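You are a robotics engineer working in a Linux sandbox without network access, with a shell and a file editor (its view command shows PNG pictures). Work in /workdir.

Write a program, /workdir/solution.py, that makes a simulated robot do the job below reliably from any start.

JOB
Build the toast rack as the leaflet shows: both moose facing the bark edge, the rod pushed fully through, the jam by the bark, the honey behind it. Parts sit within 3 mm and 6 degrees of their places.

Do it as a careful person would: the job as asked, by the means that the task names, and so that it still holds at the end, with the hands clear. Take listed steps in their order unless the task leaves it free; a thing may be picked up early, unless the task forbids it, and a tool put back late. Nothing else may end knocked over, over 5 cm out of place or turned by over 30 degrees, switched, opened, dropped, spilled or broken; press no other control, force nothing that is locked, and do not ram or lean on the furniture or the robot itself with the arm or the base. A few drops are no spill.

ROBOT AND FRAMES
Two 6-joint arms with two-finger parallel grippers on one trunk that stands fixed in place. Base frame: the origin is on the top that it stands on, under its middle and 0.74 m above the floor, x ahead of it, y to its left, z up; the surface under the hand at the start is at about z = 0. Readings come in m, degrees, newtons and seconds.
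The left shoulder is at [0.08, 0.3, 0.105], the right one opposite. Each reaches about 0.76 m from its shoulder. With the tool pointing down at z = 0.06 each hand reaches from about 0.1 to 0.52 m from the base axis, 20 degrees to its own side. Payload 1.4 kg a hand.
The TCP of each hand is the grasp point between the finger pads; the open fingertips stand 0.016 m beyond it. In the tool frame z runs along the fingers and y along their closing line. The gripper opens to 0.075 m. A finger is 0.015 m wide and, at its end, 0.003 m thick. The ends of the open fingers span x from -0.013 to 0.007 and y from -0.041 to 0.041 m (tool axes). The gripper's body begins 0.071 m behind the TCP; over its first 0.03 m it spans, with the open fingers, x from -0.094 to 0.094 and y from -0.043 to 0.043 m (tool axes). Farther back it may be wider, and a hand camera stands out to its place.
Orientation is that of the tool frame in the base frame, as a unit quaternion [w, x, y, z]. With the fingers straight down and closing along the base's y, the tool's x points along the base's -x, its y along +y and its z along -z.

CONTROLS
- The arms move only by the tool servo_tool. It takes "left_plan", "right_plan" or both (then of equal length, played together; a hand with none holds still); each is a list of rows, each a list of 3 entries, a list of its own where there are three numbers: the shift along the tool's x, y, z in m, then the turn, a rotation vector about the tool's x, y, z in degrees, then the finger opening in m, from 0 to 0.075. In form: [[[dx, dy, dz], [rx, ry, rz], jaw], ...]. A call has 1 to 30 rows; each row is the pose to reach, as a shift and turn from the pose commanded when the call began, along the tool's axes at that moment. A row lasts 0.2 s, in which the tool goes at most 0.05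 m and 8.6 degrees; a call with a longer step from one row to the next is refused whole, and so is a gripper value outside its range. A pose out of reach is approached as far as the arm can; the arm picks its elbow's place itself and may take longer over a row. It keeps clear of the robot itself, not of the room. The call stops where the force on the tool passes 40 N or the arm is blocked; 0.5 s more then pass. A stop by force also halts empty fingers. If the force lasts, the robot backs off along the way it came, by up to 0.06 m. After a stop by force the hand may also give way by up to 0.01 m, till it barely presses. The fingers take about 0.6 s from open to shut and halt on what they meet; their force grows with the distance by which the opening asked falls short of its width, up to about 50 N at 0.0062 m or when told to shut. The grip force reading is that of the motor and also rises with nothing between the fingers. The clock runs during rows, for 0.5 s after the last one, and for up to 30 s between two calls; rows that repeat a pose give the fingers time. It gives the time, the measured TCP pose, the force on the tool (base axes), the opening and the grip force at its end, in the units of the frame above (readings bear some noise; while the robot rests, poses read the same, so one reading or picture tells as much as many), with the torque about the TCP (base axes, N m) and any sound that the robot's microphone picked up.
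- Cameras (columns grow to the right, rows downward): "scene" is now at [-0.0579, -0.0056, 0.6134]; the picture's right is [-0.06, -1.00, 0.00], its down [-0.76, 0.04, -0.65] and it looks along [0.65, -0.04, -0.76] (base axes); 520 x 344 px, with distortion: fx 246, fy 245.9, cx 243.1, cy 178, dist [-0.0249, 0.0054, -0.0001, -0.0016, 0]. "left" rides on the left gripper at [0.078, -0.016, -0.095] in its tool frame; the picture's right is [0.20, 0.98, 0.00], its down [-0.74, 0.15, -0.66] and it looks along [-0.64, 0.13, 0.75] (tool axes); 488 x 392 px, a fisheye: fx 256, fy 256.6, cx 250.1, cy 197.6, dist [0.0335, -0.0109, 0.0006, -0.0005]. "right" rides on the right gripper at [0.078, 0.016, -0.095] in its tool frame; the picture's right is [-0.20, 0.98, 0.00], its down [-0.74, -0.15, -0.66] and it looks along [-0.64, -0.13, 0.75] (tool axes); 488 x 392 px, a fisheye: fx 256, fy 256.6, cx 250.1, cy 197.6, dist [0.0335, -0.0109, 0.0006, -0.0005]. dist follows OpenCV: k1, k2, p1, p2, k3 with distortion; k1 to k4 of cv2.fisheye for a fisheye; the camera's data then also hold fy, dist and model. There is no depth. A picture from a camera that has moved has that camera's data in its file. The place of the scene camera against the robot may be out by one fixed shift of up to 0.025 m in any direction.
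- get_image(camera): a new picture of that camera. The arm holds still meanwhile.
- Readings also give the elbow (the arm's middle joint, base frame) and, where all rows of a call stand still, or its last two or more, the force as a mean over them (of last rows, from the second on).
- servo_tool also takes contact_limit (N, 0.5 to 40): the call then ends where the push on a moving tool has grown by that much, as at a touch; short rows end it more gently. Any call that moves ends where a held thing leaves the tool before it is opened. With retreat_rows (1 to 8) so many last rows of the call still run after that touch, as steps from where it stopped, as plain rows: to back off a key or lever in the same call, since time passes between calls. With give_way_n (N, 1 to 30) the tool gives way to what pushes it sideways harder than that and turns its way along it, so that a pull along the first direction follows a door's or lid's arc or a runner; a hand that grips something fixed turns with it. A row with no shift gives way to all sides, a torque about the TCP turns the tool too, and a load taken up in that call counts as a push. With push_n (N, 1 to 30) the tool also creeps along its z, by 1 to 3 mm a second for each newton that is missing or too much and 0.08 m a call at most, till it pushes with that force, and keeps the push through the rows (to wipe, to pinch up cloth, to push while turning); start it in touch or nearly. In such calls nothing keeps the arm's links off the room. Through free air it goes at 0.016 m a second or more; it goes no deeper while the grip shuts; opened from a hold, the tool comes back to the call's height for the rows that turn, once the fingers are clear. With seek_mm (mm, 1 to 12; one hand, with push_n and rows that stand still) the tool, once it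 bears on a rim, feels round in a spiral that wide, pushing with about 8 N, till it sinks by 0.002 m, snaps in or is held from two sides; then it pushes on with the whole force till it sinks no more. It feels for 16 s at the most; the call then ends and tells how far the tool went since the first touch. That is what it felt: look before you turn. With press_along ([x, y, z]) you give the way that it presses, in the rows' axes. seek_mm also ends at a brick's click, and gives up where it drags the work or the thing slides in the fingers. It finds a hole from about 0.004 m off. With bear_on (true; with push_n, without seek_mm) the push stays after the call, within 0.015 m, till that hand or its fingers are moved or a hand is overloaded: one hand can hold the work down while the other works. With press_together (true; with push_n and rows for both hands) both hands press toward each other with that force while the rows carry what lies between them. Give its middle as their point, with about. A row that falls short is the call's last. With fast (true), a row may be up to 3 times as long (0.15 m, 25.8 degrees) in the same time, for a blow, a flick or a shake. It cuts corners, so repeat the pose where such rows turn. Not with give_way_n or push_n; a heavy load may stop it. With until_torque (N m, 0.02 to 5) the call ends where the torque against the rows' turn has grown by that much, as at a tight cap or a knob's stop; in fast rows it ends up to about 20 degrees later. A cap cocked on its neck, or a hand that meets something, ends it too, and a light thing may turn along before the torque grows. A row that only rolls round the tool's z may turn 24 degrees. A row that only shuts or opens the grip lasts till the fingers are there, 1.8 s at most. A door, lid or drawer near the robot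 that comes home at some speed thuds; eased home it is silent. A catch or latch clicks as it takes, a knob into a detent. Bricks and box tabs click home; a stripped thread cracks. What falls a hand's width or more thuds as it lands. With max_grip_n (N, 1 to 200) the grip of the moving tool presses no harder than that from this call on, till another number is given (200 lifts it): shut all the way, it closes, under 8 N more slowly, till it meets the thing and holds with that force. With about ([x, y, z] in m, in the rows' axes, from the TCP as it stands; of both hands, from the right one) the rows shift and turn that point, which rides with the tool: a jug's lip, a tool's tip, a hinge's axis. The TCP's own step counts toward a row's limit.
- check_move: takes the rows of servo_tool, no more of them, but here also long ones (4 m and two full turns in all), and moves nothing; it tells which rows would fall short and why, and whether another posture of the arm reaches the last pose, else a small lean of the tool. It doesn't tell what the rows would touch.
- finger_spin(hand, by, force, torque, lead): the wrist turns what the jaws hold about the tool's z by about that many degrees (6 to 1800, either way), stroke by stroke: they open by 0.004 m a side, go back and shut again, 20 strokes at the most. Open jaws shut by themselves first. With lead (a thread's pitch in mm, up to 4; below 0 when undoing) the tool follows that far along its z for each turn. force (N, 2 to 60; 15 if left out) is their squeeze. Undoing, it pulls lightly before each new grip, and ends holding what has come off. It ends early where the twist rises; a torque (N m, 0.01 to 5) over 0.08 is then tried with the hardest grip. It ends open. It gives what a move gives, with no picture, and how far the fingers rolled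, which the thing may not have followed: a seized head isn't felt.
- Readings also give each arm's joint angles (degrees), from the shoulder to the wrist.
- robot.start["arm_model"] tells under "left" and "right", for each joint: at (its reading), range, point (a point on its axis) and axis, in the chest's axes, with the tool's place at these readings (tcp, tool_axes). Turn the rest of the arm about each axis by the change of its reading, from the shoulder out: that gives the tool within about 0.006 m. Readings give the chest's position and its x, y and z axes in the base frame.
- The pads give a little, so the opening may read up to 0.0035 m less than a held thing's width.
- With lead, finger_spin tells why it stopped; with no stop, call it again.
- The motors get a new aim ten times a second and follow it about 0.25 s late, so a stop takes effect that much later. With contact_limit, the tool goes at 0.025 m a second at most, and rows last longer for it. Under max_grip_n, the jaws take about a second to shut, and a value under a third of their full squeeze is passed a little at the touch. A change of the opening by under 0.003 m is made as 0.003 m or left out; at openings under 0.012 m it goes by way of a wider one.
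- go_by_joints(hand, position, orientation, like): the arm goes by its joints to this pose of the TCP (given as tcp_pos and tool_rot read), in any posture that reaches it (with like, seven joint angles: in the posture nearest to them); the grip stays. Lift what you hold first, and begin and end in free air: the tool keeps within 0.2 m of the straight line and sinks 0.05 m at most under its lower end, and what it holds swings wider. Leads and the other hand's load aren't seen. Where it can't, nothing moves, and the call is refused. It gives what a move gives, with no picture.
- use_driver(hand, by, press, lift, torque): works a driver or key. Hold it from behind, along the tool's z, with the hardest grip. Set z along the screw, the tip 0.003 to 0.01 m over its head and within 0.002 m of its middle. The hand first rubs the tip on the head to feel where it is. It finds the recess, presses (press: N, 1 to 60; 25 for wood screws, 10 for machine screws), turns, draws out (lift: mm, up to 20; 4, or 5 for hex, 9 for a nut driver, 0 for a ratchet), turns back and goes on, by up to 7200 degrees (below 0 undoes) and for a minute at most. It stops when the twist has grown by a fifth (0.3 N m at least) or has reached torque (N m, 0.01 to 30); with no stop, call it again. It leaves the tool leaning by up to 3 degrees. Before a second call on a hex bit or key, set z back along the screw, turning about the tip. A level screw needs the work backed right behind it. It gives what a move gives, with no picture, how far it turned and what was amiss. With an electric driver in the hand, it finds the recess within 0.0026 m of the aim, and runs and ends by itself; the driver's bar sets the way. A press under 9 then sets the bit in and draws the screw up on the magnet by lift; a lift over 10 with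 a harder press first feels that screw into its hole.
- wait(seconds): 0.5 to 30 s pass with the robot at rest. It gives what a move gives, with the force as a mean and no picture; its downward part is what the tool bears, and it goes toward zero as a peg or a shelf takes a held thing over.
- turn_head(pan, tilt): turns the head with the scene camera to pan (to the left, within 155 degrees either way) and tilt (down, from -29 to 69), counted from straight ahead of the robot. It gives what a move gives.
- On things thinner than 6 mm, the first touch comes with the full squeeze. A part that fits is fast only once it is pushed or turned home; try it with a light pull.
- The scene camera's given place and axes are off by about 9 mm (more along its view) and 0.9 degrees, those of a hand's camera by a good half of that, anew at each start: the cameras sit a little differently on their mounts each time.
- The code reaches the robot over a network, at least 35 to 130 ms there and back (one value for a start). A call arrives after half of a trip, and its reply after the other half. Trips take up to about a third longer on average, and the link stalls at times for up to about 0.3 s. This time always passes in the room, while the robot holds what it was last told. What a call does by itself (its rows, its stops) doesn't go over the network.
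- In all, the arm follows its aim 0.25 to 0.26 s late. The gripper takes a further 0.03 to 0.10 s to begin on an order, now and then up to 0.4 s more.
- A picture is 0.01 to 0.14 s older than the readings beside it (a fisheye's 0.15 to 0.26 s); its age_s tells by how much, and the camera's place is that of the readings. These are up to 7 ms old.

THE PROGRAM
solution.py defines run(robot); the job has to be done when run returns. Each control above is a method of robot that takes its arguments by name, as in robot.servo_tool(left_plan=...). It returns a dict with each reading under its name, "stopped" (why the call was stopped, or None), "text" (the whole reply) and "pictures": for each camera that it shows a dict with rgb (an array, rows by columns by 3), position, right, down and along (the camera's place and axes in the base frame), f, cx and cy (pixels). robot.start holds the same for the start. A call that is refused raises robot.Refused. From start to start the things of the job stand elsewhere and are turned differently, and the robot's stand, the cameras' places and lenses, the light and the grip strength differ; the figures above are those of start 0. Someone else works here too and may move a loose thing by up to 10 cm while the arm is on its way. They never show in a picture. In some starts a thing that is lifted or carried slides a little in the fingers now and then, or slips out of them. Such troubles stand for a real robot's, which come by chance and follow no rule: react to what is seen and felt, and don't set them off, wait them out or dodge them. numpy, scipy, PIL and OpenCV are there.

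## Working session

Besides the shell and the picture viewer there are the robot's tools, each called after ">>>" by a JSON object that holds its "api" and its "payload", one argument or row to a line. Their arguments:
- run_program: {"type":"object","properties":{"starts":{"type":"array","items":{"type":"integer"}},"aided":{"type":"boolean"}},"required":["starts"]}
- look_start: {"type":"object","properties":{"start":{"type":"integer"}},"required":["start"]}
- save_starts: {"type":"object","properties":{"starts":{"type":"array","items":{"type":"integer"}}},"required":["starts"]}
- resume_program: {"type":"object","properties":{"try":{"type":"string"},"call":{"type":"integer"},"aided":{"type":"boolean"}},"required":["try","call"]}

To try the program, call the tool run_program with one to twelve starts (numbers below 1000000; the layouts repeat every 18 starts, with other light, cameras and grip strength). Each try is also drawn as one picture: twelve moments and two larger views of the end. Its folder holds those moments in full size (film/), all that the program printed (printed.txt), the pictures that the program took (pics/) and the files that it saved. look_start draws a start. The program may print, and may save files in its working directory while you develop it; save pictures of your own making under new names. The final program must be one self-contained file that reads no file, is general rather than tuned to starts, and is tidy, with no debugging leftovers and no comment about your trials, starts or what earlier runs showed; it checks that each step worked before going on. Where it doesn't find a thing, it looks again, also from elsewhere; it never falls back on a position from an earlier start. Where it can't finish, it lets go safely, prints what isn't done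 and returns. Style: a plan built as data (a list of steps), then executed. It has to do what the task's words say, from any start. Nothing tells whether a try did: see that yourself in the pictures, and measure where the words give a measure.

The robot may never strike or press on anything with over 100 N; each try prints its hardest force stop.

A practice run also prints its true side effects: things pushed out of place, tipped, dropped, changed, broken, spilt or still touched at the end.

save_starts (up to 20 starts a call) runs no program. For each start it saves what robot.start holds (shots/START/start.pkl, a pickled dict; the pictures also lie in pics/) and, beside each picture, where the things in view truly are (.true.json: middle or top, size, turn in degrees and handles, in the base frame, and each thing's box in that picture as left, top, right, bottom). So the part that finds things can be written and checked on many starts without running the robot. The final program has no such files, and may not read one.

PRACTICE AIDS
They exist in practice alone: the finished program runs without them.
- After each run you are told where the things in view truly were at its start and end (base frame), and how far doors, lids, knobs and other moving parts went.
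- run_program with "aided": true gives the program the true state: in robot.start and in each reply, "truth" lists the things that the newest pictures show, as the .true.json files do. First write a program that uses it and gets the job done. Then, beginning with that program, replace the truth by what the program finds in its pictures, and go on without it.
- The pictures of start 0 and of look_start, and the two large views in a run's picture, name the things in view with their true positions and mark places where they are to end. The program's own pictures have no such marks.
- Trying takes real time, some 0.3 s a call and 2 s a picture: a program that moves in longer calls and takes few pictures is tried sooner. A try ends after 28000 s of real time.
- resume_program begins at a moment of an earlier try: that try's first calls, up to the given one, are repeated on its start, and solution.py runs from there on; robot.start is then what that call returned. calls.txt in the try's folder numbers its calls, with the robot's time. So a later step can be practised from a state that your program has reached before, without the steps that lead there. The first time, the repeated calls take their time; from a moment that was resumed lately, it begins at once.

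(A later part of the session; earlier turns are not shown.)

>>> {"api": "run_program", "payload": {
  "starts": [53,55,47]
}}

```text
start 53: the program ran to its end; ended at 774 s after 447 calls; force stops 0; side effects: none; picture: runs/023_start53/film.png
truly, at the start (base frame, m): slotted maple block middle [0.303, 0.013, 0.017], turned -92.0 degrees; moose end panel middle [0.338, 0.357, 0.065], turned -90.0 degrees; small fir divider middle [0.336, -0.209, 0.058], turned -96.0 degrees; medium fir divider middle [0.421, -0.219, 0.068], turned -96.0 degrees; tall fir divider middle [0.422, 0.241, 0.078], turned -90.0 degrees; medium fir divider middle [0.408, -0.334, 0.068], turned -96.0 degrees; small fir divider middle [0.323, -0.325, 0.058], turned -96.0 degrees; moose end panel middle [0.337, 0.241, 0.065], turned -90.0 degrees; brass tie rod middle [0.231, -0.256, 0.027], turned -96.0 degrees; mini jam jar middle [0.479, 0.292, 0.025], turned 141.0 degrees; mini honey jar middle [0.455, 0.014, 0.025], turned 64.0 degrees; moose parts board middle [0.333, 0.299, 0.013], turned -90.0 degrees; fir parts board middle [0.325, -0.267, 0.014], turned -96.0 degrees; leaflet middle [0.6, -0.003, 0.133], turned -90.0 degrees; cracker pack middle [0.28, -0.637, 0.011], turned -88.0 degrees
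truly, at the end (base frame, m): slotted maple block middle [0.303, 0.013, 0.017], turned -92.0 degrees; moose end panel middle [0.305, 0.056, 0.073], turned -2.0 degrees; small fir divider middle [0.302, -0.074, 0.066], turned 178.0 degrees; medium fir divider middle [0.303, -0.048, 0.076], turned 178.0 degrees; tall fir divider middle [0.303, -0.022, 0.086], turned 178.0 degrees; medium fir divider middle [0.305, 0.004, 0.076], turned 178.0 degrees; small fir divider middle [0.305, 0.03, 0.066], turned -2.0 degrees; moose end panel middle [0.301, -0.1, 0.073], turned -2.0 degrees; brass tie rod middle [0.231, -0.256, 0.027], turned -96.0 degrees; mini jam jar middle [0.479, 0.292, 0.025], turned 141.0 degrees; mini honey jar middle [0.455, 0.014, 0.025], turned 64.0 degrees; fir parts board middle [0.325, -0.267, 0.014], turned -96.0 degrees; leaflet middle [0.6, -0.003, 0.133], turned -90.0 degrees; cracker pack middle [0.28, -0.637, 0.011], turned -88.0 degrees; marshmallow pack middle [0.18, -0.653, 0.012], turned -94.0 degrees; milk chocolate middle [0.095, -0.655, 0.008], turned -87.0 degrees
145 Setback at 'set a small fir into slot 2': the second small fir has slid in the fingers
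204 Setback at 'set a small fir into slot 2': the second small fir has slid in the fingers
398 Setback at 'set a moose into slot 7, facing the bark': the second moose has slid in the fingers
cpu 58 calls 448 time 774

start 55: the program ran to its end; ended at 1828 s after 951 calls; force stops 0; side effects: none; picture: runs/023_start55/film.png
truly, at the start (base frame, m): slotted maple block middle [0.275, 0.168, 0.017], turned -97.0 degrees; moose end panel middle [0.283, 0.498, 0.064], turned -90.0 degrees; small fir divider middle [0.271, -0.069, 0.058], turned -96.0 degrees; medium fir divider middle [0.356, -0.078, 0.068], turned -96.0 degrees; tall fir divider middle [0.375, 0.382, 0.078], turned -90.0 degrees; medium fir divider middle [0.344, -0.193, 0.068], turned -96.0 degrees; small fir divider middle [0.259, -0.184, 0.058], turned -96.0 degrees; moose end panel middle [0.29, 0.382, 0.065], turned -90.0 degrees; brass tie rod middle [0.166, -0.116, 0.027], turned -96.0 degrees; mini jam jar middle [0.222, 0.419, 0.035], turned 60.0 degrees; mini honey jar middle [0.434, 0.419, 0.029], turned -171.0 degrees; moose parts board middle [0.285, 0.44, 0.013], turned -90.0 degrees; fir parts board middle [0.26, -0.126, 0.014], turned -96.0 degrees; cracker pack middle [0.23, -0.487, 0.011], turned -88.0 degrees; brown pizza box left lid wing middle [0.333, -0.612, 0.002], turned to 0.0 degrees (shut 90.0, open 0.0); marshmallow pack middle [0.13, -0.503, 0.012], turned -94.0 degrees
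truly, at the end (base frame, m): slotted maple block middle [0.275, 0.168, 0.017], turned -97.0 degrees; moose end panel middle [0.262, 0.055, 0.073], turned -7.0 degrees; small fir divider middle [0.278, 0.185, 0.066], turned -7.0 degrees; medium fir divider middle [0.269, 0.107, 0.076], turned -7.0 degrees; tall fir divider middle [0.272, 0.133, 0.086], turned 173.0 degrees; medium fir divider middle [0.276, 0.158, 0.076], turned -7.0 degrees; small fir divider middle [0.266, 0.081, 0.066], turned 173.0 degrees; moose end panel middle [0.282, 0.211, 0.073], turned -7.0 degrees; brass tie rod middle [0.166, -0.116, 0.027], turned -96.0 degrees; mini jam jar middle [0.222, 0.419, 0.035], turned 60.0 degrees; mini honey jar middle [0.434, 0.419, 0.029], turned -171.0 degrees; fir parts board middle [0.26, -0.126, 0.014], turned -96.0 degrees; cracker pack middle [0.23, -0.487, 0.011], turned -88.0 degrees; marshmallow pack middle [0.13, -0.503, 0.012], turned -94.0 degrees; leaflet middle [0.553, 0.153, 0.133], turned -89.0 degrees; brown pizza box left back ear middle [0.226, -0.602, 0.002], turned to 0.0 degrees (shut 90.0, open 0.0)
truly, parts that move: brown pizza box left lid wing turns from 90 (shut) to 0 (open) degrees: 0 at the start, 0 to 0 on the way, 0 at the end; brown pizza box left back ear turns from 90 (shut) to 0 (open) degrees: 0 at the start, 0 to 0 on the way, 0 at the end
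478 Setback at 'find the parts': the first moose was not found
cpu 444 calls 952 time 1828

start 47: the program ran to its end; ended at 521 s after 326 calls; force stops 0; side effects: none; picture: runs/023_start47/film.png
truly, at the start (base frame, m): slotted maple block middle [0.315, 0.115, 0.017], turned -90.0 degrees; moose end panel middle [0.33, 0.454, 0.065], turned -89.0 degrees; small fir divider middle [0.332, -0.11, 0.058], turned -83.0 degrees; medium fir divider middle [0.416, -0.1, 0.068], turned -83.0 degrees; tall fir divider middle [0.417, 0.34, 0.078], turned -89.0 degrees; medium fir divider middle [0.43, -0.215, 0.068], turned -83.0 degrees; small fir divider middle [0.346, -0.225, 0.058], turned -83.0 degrees; moose end panel middle [0.332, 0.338, 0.065], turned -89.0 degrees; brass tie rod middle [0.24, -0.179, 0.027], turned -83.0 degrees; mini jam jar middle [0.212, 0.242, 0.025], turned 87.0 degrees; mini honey jar middle [0.474, 0.379, 0.029], turned 134.0 degrees; moose parts board middle [0.326, 0.396, 0.013], turned -89.0 degrees; fir parts board middle [0.334, -0.168, 0.014], turned -83.0 degrees; cracker pack middle [0.28, -0.537, 0.011], turned -88.0 degrees; marshmallow pack middle [0.18, -0.553, 0.012], turned -94.0 degrees; brown pizza box left lid wing middle [0.383, -0.662, 0.002], turned to 0.0 degrees (shut 90.0, open 0.0)
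truly, at the end (base frame, m): slotted maple block middle [0.315, 0.115, 0.017], turned -90.0 degrees; moose end panel middle [0.178, -0.121, 0.052], turned 98.0 degrees; small fir divider middle [0.316, 0.131, 0.066], turned -1.0 degrees; medium fir divider middle [0.316, 0.105, 0.076], turned 0.0 degrees; tall fir divider middle [0.316, 0.079, 0.086], turned 180.0 degrees; medium fir divider middle [0.316, 0.053, 0.076], turned -1.0 degrees; small fir divider middle [0.316, 0.027, 0.066], turned 180.0 degrees; moose end panel middle [0.316, 0.157, 0.073], turned -1.0 degrees; brass tie rod middle [0.24, -0.179, 0.027], turned -83.0 degrees; mini jam jar middle [0.212, 0.242, 0.025], turned 87.0 degrees; mini honey jar middle [0.474, 0.379, 0.029], turned 134.0 degrees; moose parts board middle [0.326, 0.396, 0.013], turned -89.0 degrees; cracker pack middle [0.28, -0.537, 0.011], turned -88.0 degrees; marshmallow pack middle [0.18, -0.553, 0.012], turned -94.0 degrees; fir parts board middle [0.334, -0.168, 0.014], turned -83.0 degrees; milk chocolate middle [0.095, -0.555, 0.008], turned -87.0 degrees
truly, parts that move: brown pizza box left lid wing turns from 90 (shut) to 0 (open) degrees: 0 at the start, 0 to 0 on the way, 0 at the end; brown pizza box left back ear turns from 90 (shut) to 0 (open) degrees: 0 at the start, 0 to 0 on the way, 0 at the end
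254 Setback at 'set a moose into slot 7, facing the bark': the left arm cannot reach that far
260 Setback at 'set a moose into slot 7, facing the bark': the left arm cannot reach that far
266 Setback at 'set a moose into slot 7, facing the bark': the left arm cannot reach that far
272 Setback at 'set a moose into slot 7, facing the bark': the left arm cannot reach that far
278 Setback at 'set a moose into slot 7, facing the bark': the left arm cannot reach that far
284 Setback at 'set a moose into slot 7, facing the bark': the left arm cannot reach that far
290 Setback at 'set a moose into slot 7, facing the bark': the left arm cannot reach that far
296 Setback at 'set a moose into slot 7, facing the bark': the left arm cannot reach that far
302 Setback at 'set a moose into slot 7, facing the bark': the left arm cannot reach that far
308 Setback at 'set a moose into slot 7, facing the bark': the left arm cannot reach that far
314 Setback at 'set a moose into slot 7, facing the bark': the left arm cannot reach that far
320 Setback at 'set a moose into slot 7, facing the bark': the left arm cannot reach that far
326 Not done: set a moose into slot 7, facing the bark; thread the rod through the panels; push the rod home; set the jam into the well by the bark; set the honey into the well behind it; look the rack over; take the hands away
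cpu 35 calls 327 time 521
```

```bash
cd /workdir; ls; wc -l src/*.py; ls runs | tail -20; cat build.sh
```

```text
blk0.pkl
blockfit.py
build.sh
cal0.py
calfit0.py
calfit1.py
calfit2.py
calg.py
calls.py
cols.py
cpl.py
e0.py
e1.py
e2.py
e3.py
explib.py
fake.py
falls0.pkl
falls1.pkl
feas.py
fing.pkl
fing.py
flats.pkl
gam.py
held.pkl
held.py
jars.pkl
jartest.py
kin.py
lag.py
lag2.py
lib.py
lo.py
moved.py
pics
r10.pkl
r10b.pkl
rect.py
rect2.py
refit.py
replay.py
replay2.py
runs
settle.out
settle.py
shapefit.py
sheet.py
shots
show.py
solution.py
src
src_old
start0
t1.py
t10.out
t10.py
t10b.out
t11.py
t12.py
t13.py
t14.py
t15.py
t16.py
t17.py
t18.py
t19.py
t2.py
t20.py
t21.py
t3.py
t4.py
t5.py
t6.py
t7.py
t8.py
t9.py
tones.py
up.py
v
vis.py
x0.py
x1.py
x2.py
x3.py
x4.py
   312 src/a_kit.py
   110 src/b_arm.py
   154 src/c_see.py
   170 src/d_belief.py
   201 src/e_find.py
   245 src/f_move.py
   302 src/g_look.py
   286 src/h_hold.py
   176 src/i_grips.py
   165 src/j_build.py
    43 src/k_run.py
    93 src/z_dev.py
  2257 total
020_start40
020_start41
020_start42
020_start43
021_start44
021_start45
021_start46
021_start47
021_start48
021_start49
021_start50
021_start51
021_start52
021_start53
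021_start54
021_start55
022_start48
023_start47
023_start53
023_start55
#!/bin/bash
# usage: build.sh [dev [xN.py [checkpoint]]|final]   -> lib.py (all modules) and solution.py
cd /workdir
cat src/[a-y]_*.py > lib.py
if [ "$1" = dev ]; then cat lib.py src/z_dev.py $2 > solution.py
  if [ -n "$3" ]; then python -c "
import base64,zlib,sys;print('import base64 as _b\n_CP=_z.decompress(_b.b64decode(%r))'%base64.b64encode(zlib.compress(open('$3','rb').read())))" >> solution.py; fi
elif [ "$1" = final ]; then grep -v '^ *note(' lib.py > solution.py; fi
```

```bash
cd /workdir; cat src/a_kit.py src/b_arm.py
```

```text
"""Builds the toast rack: panels into the block, the rod through them, the jars into the wells.

Lengths are millimetres, poses are 4 x 4 matrices, and twists are (shift, rotation vector).
The hand cameras fit outlines of the known parts; one Kalman filter turns those fits into the
places of the parts and the errors of the arms.
"""
from collections import deque, namedtuple
from contextlib import suppress
from copy import copy
from itertools import islice, product

import cv2
import numpy as np
from numpy.linalg import inv, norm
from scipy.sparse.csgraph import dijkstra
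from scipy.spatial.transform import Rotation

HANDS = ("left", "right")


class Trouble(Exception):
    """A step did not work."""


class NoWay(Trouble):
    """A hand cannot get to where it should."""


# ---------------------------------------------------------------- geometry

def frame(rotation=np.eye(3), origin=(0, 0, 0)):
    """Poses from rotations and origins, either of which may be a stack."""
    rotation, origin = np.asarray(rotation, float), np.asarray(origin, float)
    pose = np.zeros(np.broadcast_shapes(rotation.shape[:-2], origin.shape[:-1]) + (4, 4))
    pose[..., :3, :3], pose[..., :3, 3], pose[..., 3, 3] = rotation, origin, 1
    return pose


def shift(x=0.0, y=0.0, z=0.0):
    return frame(origin=np.stack(np.broadcast_arrays(x, y, z), -1))


def turn(axis, degrees):
    angle = np.radians(degrees)
    i, j = {"x": (1, 2), "y": (2, 0), "z": (0, 1)}[axis]
    pose = frame(origin=np.zeros(np.shape(angle) + (3,)))
    pose[..., i, i] = pose[..., j, j] = np.cos(angle)
    pose[..., j, i], pose[..., i, j] = np.sin(angle), -np.sin(angle)
    return pose


def from_twist(twist):
    twist = np.asarray(twist, float)
    return frame(Rotation.from_rotvec(twist[..., 3:]).as_matrix(), twist[..., :3])


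def to_twist(pose):
    return np.concatenate([pose[..., :3, 3], Rotation.from_matrix(pose[..., :3, :3]).as_rotvec()], -1)


def adjoint(pose):
    """Takes a twist in the axes of the pose to the axes that the pose is given in."""
    rotation = pose[:3, :3]
    return np.block([[rotation, np.cross(pose[:3, 3], rotation.T).T], [np.zeros((3, 3)), rotation]])


def apply(pose, points):
    return np.asarray(points, float) @ np.swapaxes(pose[..., :3, :3], -1, -2) + pose[..., None, :3, 3]


def unit(vectors):
    return vectors / (norm(vectors, axis=-1, keepdims=True) + 1e-12)


def spread(millimetres, degrees):
    """Standard deviations of a twist."""
    return np.r_[np.broadcast_to(millimetres, 3), np.radians(np.broadcast_to(degrees, 3))]


def combinations(*choices):
    """The columns of a table of all combinations of the choices."""
    return np.array([np.hstack(row) for row in product(*choices)]).T


def along(corners, spacing, closed=True):
    """Points and directions at the middles of equal pieces of the sides of a polygon."""
    corners = np.asarray(corners, float)
    points, directions = [], []
    for a, b in zip(corners, np.roll(corners, -1, 0) if closed else corners[1:]):
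        count = max(1, round(norm(b - a) / spacing))
        points += [a + (b - a) * (k + 0.5) / count for k in range(count)]
        directions += [unit(b - a)] * count
    return np.array(points), np.array(directions)


DOWN = turn("y", 180)


# ---------------------------------------------------------------- shapes

PALE, DARK, GREEN, BROWN, RED, YELLOW, AMBER, SCARLET = range(8)

# Each tone as a mix of the logarithms of red, green and blue; it is about 1 higher on a thing than around it.
TONES = np.float32([(0.8, 0.9, 0.3), (-0.571, -0.643, -0.214), (-2.5, 2.5, 0), (2.5, -4.167, 0), (2, -2, 0), (-6, 10, -4),
                    (0, 2.5, -2.5), (1.5, -0.5, 0)])

Outline = namedtuple("Outline", "points directions outward tones")


def subset(outline, keep):
    return Outline(*(column[keep] for column in outline))


class Section:
    """Signed distance to a plane polygon."""

    def __init__(self, corners):
        corners = np.asarray(corners, float)
        self.low, self.high = corners.min(0) - 40, corners.max(0) + 40
        image = np.zeros(((self.high - self.low) * 2 + 2).astype(int)[::-1], np.uint8)
        cv2.fillPoly(image, [np.round((corners - self.low) * 2).astype(np.int32)], 1)
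        outside, inside = (cv2.distanceTransform(part, cv2.DIST_L2, 5) for part in (1 - image, image))
        self.field = (outside - inside) / 2

    def distance(self, u, v):
        near_u, near_v = np.clip(u, self.low[0], self.high[0]), np.clip(v, self.low[1], self.high[1])
        inner = self.field[((near_v - self.low[1]) * 2 + 0.5).astype(int), ((near_u - self.low[0]) * 2 + 0.5).astype(int)]
        return inner + np.hypot(u - near_u, v - near_v)


class Solid:
    """A polyhedron made of rings of corners, joined by quadrilaterals and capped at both ends."""

    convex = False

    def __init__(self, rings, tones):
        self.corners = rings.reshape(-1, 3)
        self.middle = (self.corners.min(0) + self.corners.max(0)) / 2
        self.radius = norm(self.corners - self.middle, axis=1).max()
        self.tones, self.colour = set(tones), tones[-1]
        index = np.arange(len(self.corners)).reshape(rings.shape[:2])
        onward = np.roll(index, -1, 1)
        bands = np.stack([index[:-1], onward[:-1], onward[1:], index[1:]], -1).reshape(-1, 4)
        self.faces = [index[0, ::-1], index[-1], *bands]
        self.centres = np.array([self.corners[face].mean(0) for face in self.faces])
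        normals = np.array([np.cross(self.corners[f], self.corners[np.roll(f, -1)]).sum(0) for f in self.faces])
        self.normals = unit(normals) * np.sign((normals * self.centres).sum())
        sides = {}
        for number, face in enumerate(self.faces):
            for a, b in zip(face, np.roll(face, -1)):
                sides.setdefault((min(a, b), max(a, b)), []).append(number)
        columns = []
        for (a, b), pair in sides.items():
            points, directions = along(self.corners[[a, b]], 2.0, closed=False)
            count = len(points)
            columns.append((points, directions, np.tile(pair, (count, 1)), np.full(count, tones[a // rings.shape[1]])))
        self.points, self.directions, self.sides, self.point_tones = map(np.concatenate, zip(*columns))
        self.cloud = self.points[np.unique(self.points // 8, axis=0, return_index=True)[1]]

    def front(self, eye):
        """Which faces are turned to the eye; a cap that is seen at a graze only mirrors the room, and does not count."""
        return (self.normals * unit(eye - self.centres)).sum(1) > 0.17 * (np.arange(len(self.faces)) < 2)

    def outline(self, eye):
        """The edges that part faces turned to the eye from the others."""
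        rim = np.not_equal(*self.front(eye)[self.sides].T)
        outward = unit(np.cross(self.directions[rim], self.points[rim] - eye))
        outward *= np.sign((outward * self.normals[self.sides[rim]].sum(1)).sum(1))[:, None]
        return Outline(self.points[rim], self.directions[rim], outward, self.point_tones[rim])


class Prism(Solid):
    """A polygon in x and z, drawn out along y."""

    def __init__(self, corners, width, tone):
        self.polygon, self.width, self.section = np.array(corners, float), width, Section(corners)
        ring = np.concatenate([np.linspace(a, b, int(norm(b - a) // 25) + 1, endpoint=False)
                               for a, b in zip(self.polygon, np.roll(self.polygon, -1, 0))])
        super().__init__(np.array([np.insert(ring, 1, y, 1) for y in (-width / 2, width / 2)]), [tone] * 2)

    def distance(self, points):
        flat = self.section.distance(points[..., 0], points[..., 2])
        side = np.abs(points[..., 1]) - self.width / 2
        return np.hypot(np.maximum(flat, 0), np.maximum(side, 0)) + np.minimum(np.maximum(flat, side), 0)


class Lathe(Solid):
    """A profile of (radius, z, tone), turned about z."""

    def __init__(self, profile):
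        radii, heights, tones = np.array(profile).T
        self.section = Section(np.c_[np.r_[radii, -radii[::-1]], np.r_[heights, heights[::-1]]])
        angles = np.arange(32) * np.pi / 16
        rings = [np.c_[r * np.cos(angles), r * np.sin(angles), np.full(32, z)] for r, z in zip(radii, heights)]
        super().__init__(np.array(rings), tones.astype(int))

    def distance(self, points):
        return self.section.distance(np.hypot(points[..., 0], points[..., 1]), points[..., 2])


class Jar(Lathe):
    """A jar, known by its outline and by the seam under its lid, where a tone falls off upward or downward."""

    convex = True

    def __init__(self, body, lid, seam, sense):
        super().__init__([(19.3, -24.5, body), (21.3, -22.3, body), (21.3, 15.5, lid), (21.3, 24.5, lid)])
        self.colour = body
        ring = np.c_[np.cos(np.arange(48) * np.pi / 24), np.sin(np.arange(48) * np.pi / 24), np.zeros(48)]
        self.seam = Outline(ring * 21.2 + (0, 0, 15.3), np.cross(ring, (0, 0, 1)), np.tile((0, 0, sense), (48, 1)), np.full(48, seam))

    def outline(self, eye):
        facing = (unit(eye - self.seam.points) * self.seam.points * (1, 1, 0)).sum(1) > 5
        return Outline(*map(np.concatenate, zip(super().outline(eye), subset(self.seam, facing))))


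class Rimmed(Prism):
    """A pale thing, known by the rims in the plane of its top: holes run clockwise, its border the other way."""

    convex = True

    def __init__(self, corners, width, top, rims):
        super().__init__(corners, width, PALE)
        rims = [along(rim, 3.5 if np.ptp(rim, axis=0).max() < 50 else 8.0) for rim in rims]
        points, directions = (np.insert(np.concatenate(column), 2, 0, 1) for column in zip(*rims))
        directions = directions @ top[:3, :3].T
        self.rims = Outline(apply(top, points), directions, np.cross(directions, top[:3, 2]), np.full(len(points), PALE))

    def outline(self, eye):
        return self.rims


# ---------------------------------------------------------------- the kit

BOX = np.array([(1, 1), (1, -1), (-1, -1), (-1, 1)])
RING = np.c_[np.cos(np.arange(36) * np.pi / 18), -np.sin(np.arange(36) * np.pi / 18)]


def slot_rim(slot):
    return apply(slot, np.insert(BOX * (20.75, 3.8), 2, 0, 1))[:, :2]


# Block: the origin is the middle of its top, x leads away from the bark and y towards the wells.
BLOCK_HEIGHT, WELL_DEPTH, PITCH = 34.0, 14.0, 26.0
SLOTS = [shift(1.0, 42.5 - PITCH * k) for k in range(7)]
WELLS = {"jam": (-28.1, 97.6), "honey": (30.0, 97.6)}
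BLOCK = Rimmed([(-59, 0), (-59, -BLOCK_HEIGHT), (61, -BLOCK_HEIGHT), (61, 0)], 265.0, shift(),
                [*map(slot_rim, SLOTS), *(RING * 22.5 + well for well in WELLS.values()), BOX[::-1] * (59.6, 132.1) + (1, 0)])

# Parts boards: the origin is the middle of the underside, and two rails with two seats each run along y.
SEATS = [shift(x, y, 26.5) @ turn("z", -90) for x in (5, 90) for y in (57.8, -57.8)]
BOARD = Rimmed([(-125, 0), (125, 0), (125, 10), (103, 10), (103, 26), (77, 26), (77, 10), (18, 10), (18, 26),
                 (-8, 26), (-8, 10), (-125, 10)], 230.0, shift(z=26), [*map(slot_rim, SEATS)])

# Leaflet: the origin is the middle of its lower edge, and it leans back along x.
LEAFLET = Rimmed([(0, 0), (193, 0), (159, 265)], 420.0, turn("y", -59), [BOX[::-1] * (154.5, 210) + (154.5, 0)])

# Panels: the origin is the middle of the root of the tab, x leads away from the head and z up.
TAB_WIDTH, TAB_DEPTH, THICKNESS, HOLE_HEIGHT = 40.0, 14.0, 6.0, 12.0


def panel(figure, tone):
    half = TAB_WIDTH / 2
    foot = [(-40, 22), (-40, 0), (-half, 0), (-half, -TAB_DEPTH), (half, -TAB_DEPTH), (half, 0), (40, 0), (40, 22)]
    return Prism(foot + figure, THICKNESS, tone)


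def fir(top):
    tiers = [(36.7, 0.0), (15.3, 0.36), (28.1, 0.338), (9.5, 0.67), (19.2, 0.649), (0.9, 1.0)]
    side = [(x, 22 + part * (top - 22)) for x, part in tiers]
    return panel(side + [(-x, z) for x, z in side[::-1]], GREEN)


MOOSE = panel([(32.5, 22), (31.7, 42.9), (37.4, 55), (29.4, 59.3), (7.6, 58), (-6.1, 62.2), (-14.3, 68.9), (-11.5, 74.5),
               (-0.7, 73.2), (10.1, 78.4), (11.5, 85.2), (4.8, 80.3), (2.1, 87.9), (-2, 80.4), (-6, 89.3), (-10.1, 81),
               (-15.5, 89.3), (-16.7, 78.5), (-23.6, 78.4), (-25, 89.3), (-29, 82.5), (-35.7, 90.4), (-34.4, 78.7),
               (-27.6, 73.2), (-37, 63.6), (-34.4, 58.4), (-26.6, 59.5), (-22.2, 42.1), (-22.1, 22)], BROWN)
SMALL_FIR, MEDIUM_FIR, TALL_FIR = fir(78.0), fir(98.0), fir(118.0)

# Rod: the origin is the inner face of the knob, and z leads to the point.
ROD_LENGTH, KNOB_LENGTH = 172.0, 22.0
ROD = Lathe([(7.5, -KNOB_LENGTH, BROWN), (9, 1.5 - KNOB_LENGTH, BROWN), (9, 0, BROWN),
             *((3.8, z, AMBER) for z in (0, 40, 80, 120, ROD_LENGTH - 9)), (1.1, ROD_LENGTH, AMBER)])

# Jars: the origin is the middle, and z leads to the lid.
JAR_HEIGHT = 49.0
JARS = {"jam": Jar(RED, RED, SCARLET, -1), "honey": Jar(AMBER, YELLOW, RED, 1)}

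# What each board brings, and where on it.
PACKING = {
    "moose board": {"first moose": (MOOSE, SEATS[0]), "second moose": (MOOSE, SEATS[1]), "tall fir": (TALL_FIR, SEATS[3])},
    "fir board": {"first small fir": (SMALL_FIR, SEATS[0]), "second small fir": (SMALL_FIR, SEATS[1]),
                  "first medium fir": (MEDIUM_FIR, SEATS[2]), "second medium fir": (MEDIUM_FIR, SEATS[3]),
                  "rod": (ROD, shift(-95, -75, 27) @ turn("x", -90))},
}
PARTS = {name: shape for packing in PACKING.values() for name, (shape, _) in packing.items()} | JARS

# Where a thing is to stand: what carries it, and its pose there.
Place = namedtuple("Place", "parent local")

LINE_UP = (MOOSE, SMALL_FIR, MEDIUM_FIR, TALL_FIR, MEDIUM_FIR, SMALL_FIR, MOOSE)
ROD_HOME = Place("block", SLOTS[-1] @ shift(0, -THICKNESS / 2, HOLE_HEIGHT) @ turn("x", -90))


def rod_at(depth):
    """The place of the rod with its point so far past the face of the last moose."""
    return Place("block", ROD_HOME.local @ shift(z=depth - ROD_LENGTH))


def well_of(name):
    return Place("block", shift(*WELLS[name], JAR_HEIGHT / 2 - WELL_DEPTH))


# ---------------------------------------------------------------- arms and hands

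# One finger, with y counted outward from its pad: elbow, knee, tip outside, tip inside, heel, far edge.
FINGER = np.array([(6.9, 24.5, -52.9), (6.9, 7.4, -12.0), (6.8, 2.6, 15.4), (5.7, 0.3, 16.1), (-7.9, -0.4, 11.5),
                   (-53.6, 2.6, -38.9)])
FINGER_ROOT = np.array([(7, 5.5, -66), (7, 25.5, -66), (-70, 5.5, -71), (-66, 25.5, -71)])
OPEN = 75.0


class Fingers:
    """The outline of a hand's fingers as its own camera sees them."""

    convex = True

    def __init__(self, gap):
        self.gap = gap

    def outline(self, eye):
        parts = []
        for side in (1, -1):
            corners = (FINGER + (0, self.gap / 2, 0)) * (1, side, 1)
            for k, outward in enumerate([(0, side, 0), (0, side, 0), (0, 0, 1), (0, -side, 0), (0, -side, 0)]):
                if k < 3 or self.gap / 2 - eye[1] * side > 6:
                    points, directions = along(corners[k:k + 2], 3.0, closed=False)
                    keep = slice(1, -1) if len(points) > 2 else slice(None)
                    parts += [(p, d, outward, DARK) for p, d in zip(points[keep], directions[keep])]
        return Outline(*map(np.array, zip(*parts)))


def hand_parts(gap):
    """The corners of the convex pieces of a hand: fingers and body, and last its wrist and camera."""
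    tip = np.r_[FINGER[1:5], [(-30, 1, -12), (-26, 7.4, -12)]]
    wedge = np.r_[FINGER[[0, 1, 5]], tip[-2:], [(7, 1, -12), (-50, 24.5, -53)], FINGER_ROOT]
    fingers = [(piece + (0, gap / 2, 0)) * (1, side, 1) for piece in (tip, wedge) for side in (1, -1)]
    body = np.array([(x, y, z) for x in (10, -94) for y in (-48, 48) for z in (-66, -101)])
    wrist = np.array([(x, y, z) for x in (-10, -80) for y in (-40, 40) for z in (-100, -260)])
    camera = np.array([(x, y, z) for x in (70, 122) for y in (-42, 42) for z in (-92, -140)])
    return fingers + [body, wrist, camera]


class Arm:
    """Kinematics of one arm; joint angles are degrees and may be stacks."""

    def __init__(self, start, hand):
        model = start["arm_model"][hand]
        moving = [k for k, axis in enumerate(model["axis"]) if any(axis)]
        at = np.array(model["at"])[moving]
        self.low, self.high = np.array(model["range"])[moving].T + np.outer((1, -1), (0, 0, 0, 2.5, 1, 0))
        points = (np.array(model["point"] + [model["tcp"]])[moving + [-1]] + start["chest position"]) * 1000
        axes = np.array(model["axis"])[moving]
        self.base = points[0] * (1, 1, 0)
        plane = apply(turn("z", -at[0] * axes[0, 2]), points - self.base)
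        self.shoulder = plane[1] * (1, 0, 1)
        upper, fore = np.diff(plane[1:4], axis=0)
        self.upper, self.fore = norm(upper), norm(fore)
        self.crook = np.degrees(np.arctan2(fore[0], fore[2])) - at[1] - at[2]
        wrist = points[4] + axes[4] * ((points[5] - points[4]) @ axes[4])
        self.drop = norm(wrist - points[3])
        self.tool = np.array(model["tool_axes"]) @ (points[6] - wrist) * (1, 0, 1)

    def links(self, q):
        """The frames at the six joints, and the tool."""
        q = np.moveaxis(np.asarray(q, float), -1, 0)
        steps = [shift(*self.base) @ turn("z", -q[0]), shift(*self.shoulder) @ turn("y", q[1]),
                 shift(z=self.upper) @ turn("y", q[2] + self.crook),
                 shift(z=self.fore) @ turn("y", q[3] - self.crook - 180),
                 shift(z=-self.drop) @ turn("x", q[4] - 90), turn("z", q[5]), DOWN @ shift(*self.tool)]
        frames = steps[:1]
        for step in steps[1:]:
            frames.append(frames[-1] @ step)
        return frames

    def pose(self, q):
        return self.links(q)[-1]

    def jacobian(self, q):
        """Twist of the tool, in base axes, for each degree of each joint."""
        axes = [(0, 0, -1), (0, 1, 0), (0, 1, 0), (0, 1, 0), (1, 0, 0), (0, 0, 1)]
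        return np.radians([adjoint(link)[:, 3:] @ axis for link, axis in zip(self.links(q), axes)]).T

    def joints(self, pose):
        """Joint angles for a tool pose; the arm is stretched out where that is beyond reach."""
        wrist = pose[..., :3, 3] - pose[..., :3, :3] @ self.tool - self.base
        swing = np.degrees(np.arctan2(wrist[..., 1], wrist[..., 0]))
        r = turn("z", -swing) @ pose @ DOWN
        pitch = np.arctan2(r[..., 0, 2], r[..., 2, 2])
        lean = np.degrees(np.arcsin(np.clip(-r[..., 1, 2], -1, 1)))
        roll = np.degrees(np.arctan2(r[..., 1, 0], r[..., 1, 1]))
        out = np.hypot(wrist[..., 0], wrist[..., 1]) + self.drop * np.sin(pitch) - self.shoulder[0]
        up = wrist[..., 2] + self.drop * np.cos(pitch) - self.shoulder[2]
        bend = np.arccos(np.clip((out ** 2 + up ** 2 - self.upper ** 2 - self.fore ** 2) / (2 * self.upper * self.fore), -1, 1))
        lift = np.degrees(np.arctan2(out, up) - np.arctan2(self.fore * np.sin(bend), self.upper + self.fore * np.cos(bend)))
        elbow = np.degrees(bend) - self.crook
        return np.stack([-swing, lift, elbow, np.degrees(pitch) + 180 - lift - elbow, lean + 90, roll], -1)

    def leeway(self, q):
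        """Degrees that are left to the nearest joint stop or to the stretched arm."""
        room = np.minimum(q - self.low, self.high - q).min(-1)
        return np.minimum(room, 0.6 * (q[..., 2] + self.crook - 22))

    def error_terms(self, q):
        """Shapes that the difference between true and read joint angles takes: zero, gearing and sag."""
        links = self.links(q)
        weight = apply(links[5], [(0, 0, -40)])[..., 0, :]
        sag = [np.cross(weight - link[..., :3, 3], (0, 0, -1))[..., None, :] @ link[..., :3, axis, None]
               for link, axis in zip(links, (2, 1, 1, 1, 0, 2))]
        sag = np.stack(sag, -1)[..., 0, 0, :] / (1, 300, 250, 100, 100, 1)
        return np.stack([np.ones_like(sag), (q - np.array([0, 15, 100, 55, 90, 0])) / 60, sag - (0, 1, 1, 0, 0, 0)], -2)
```

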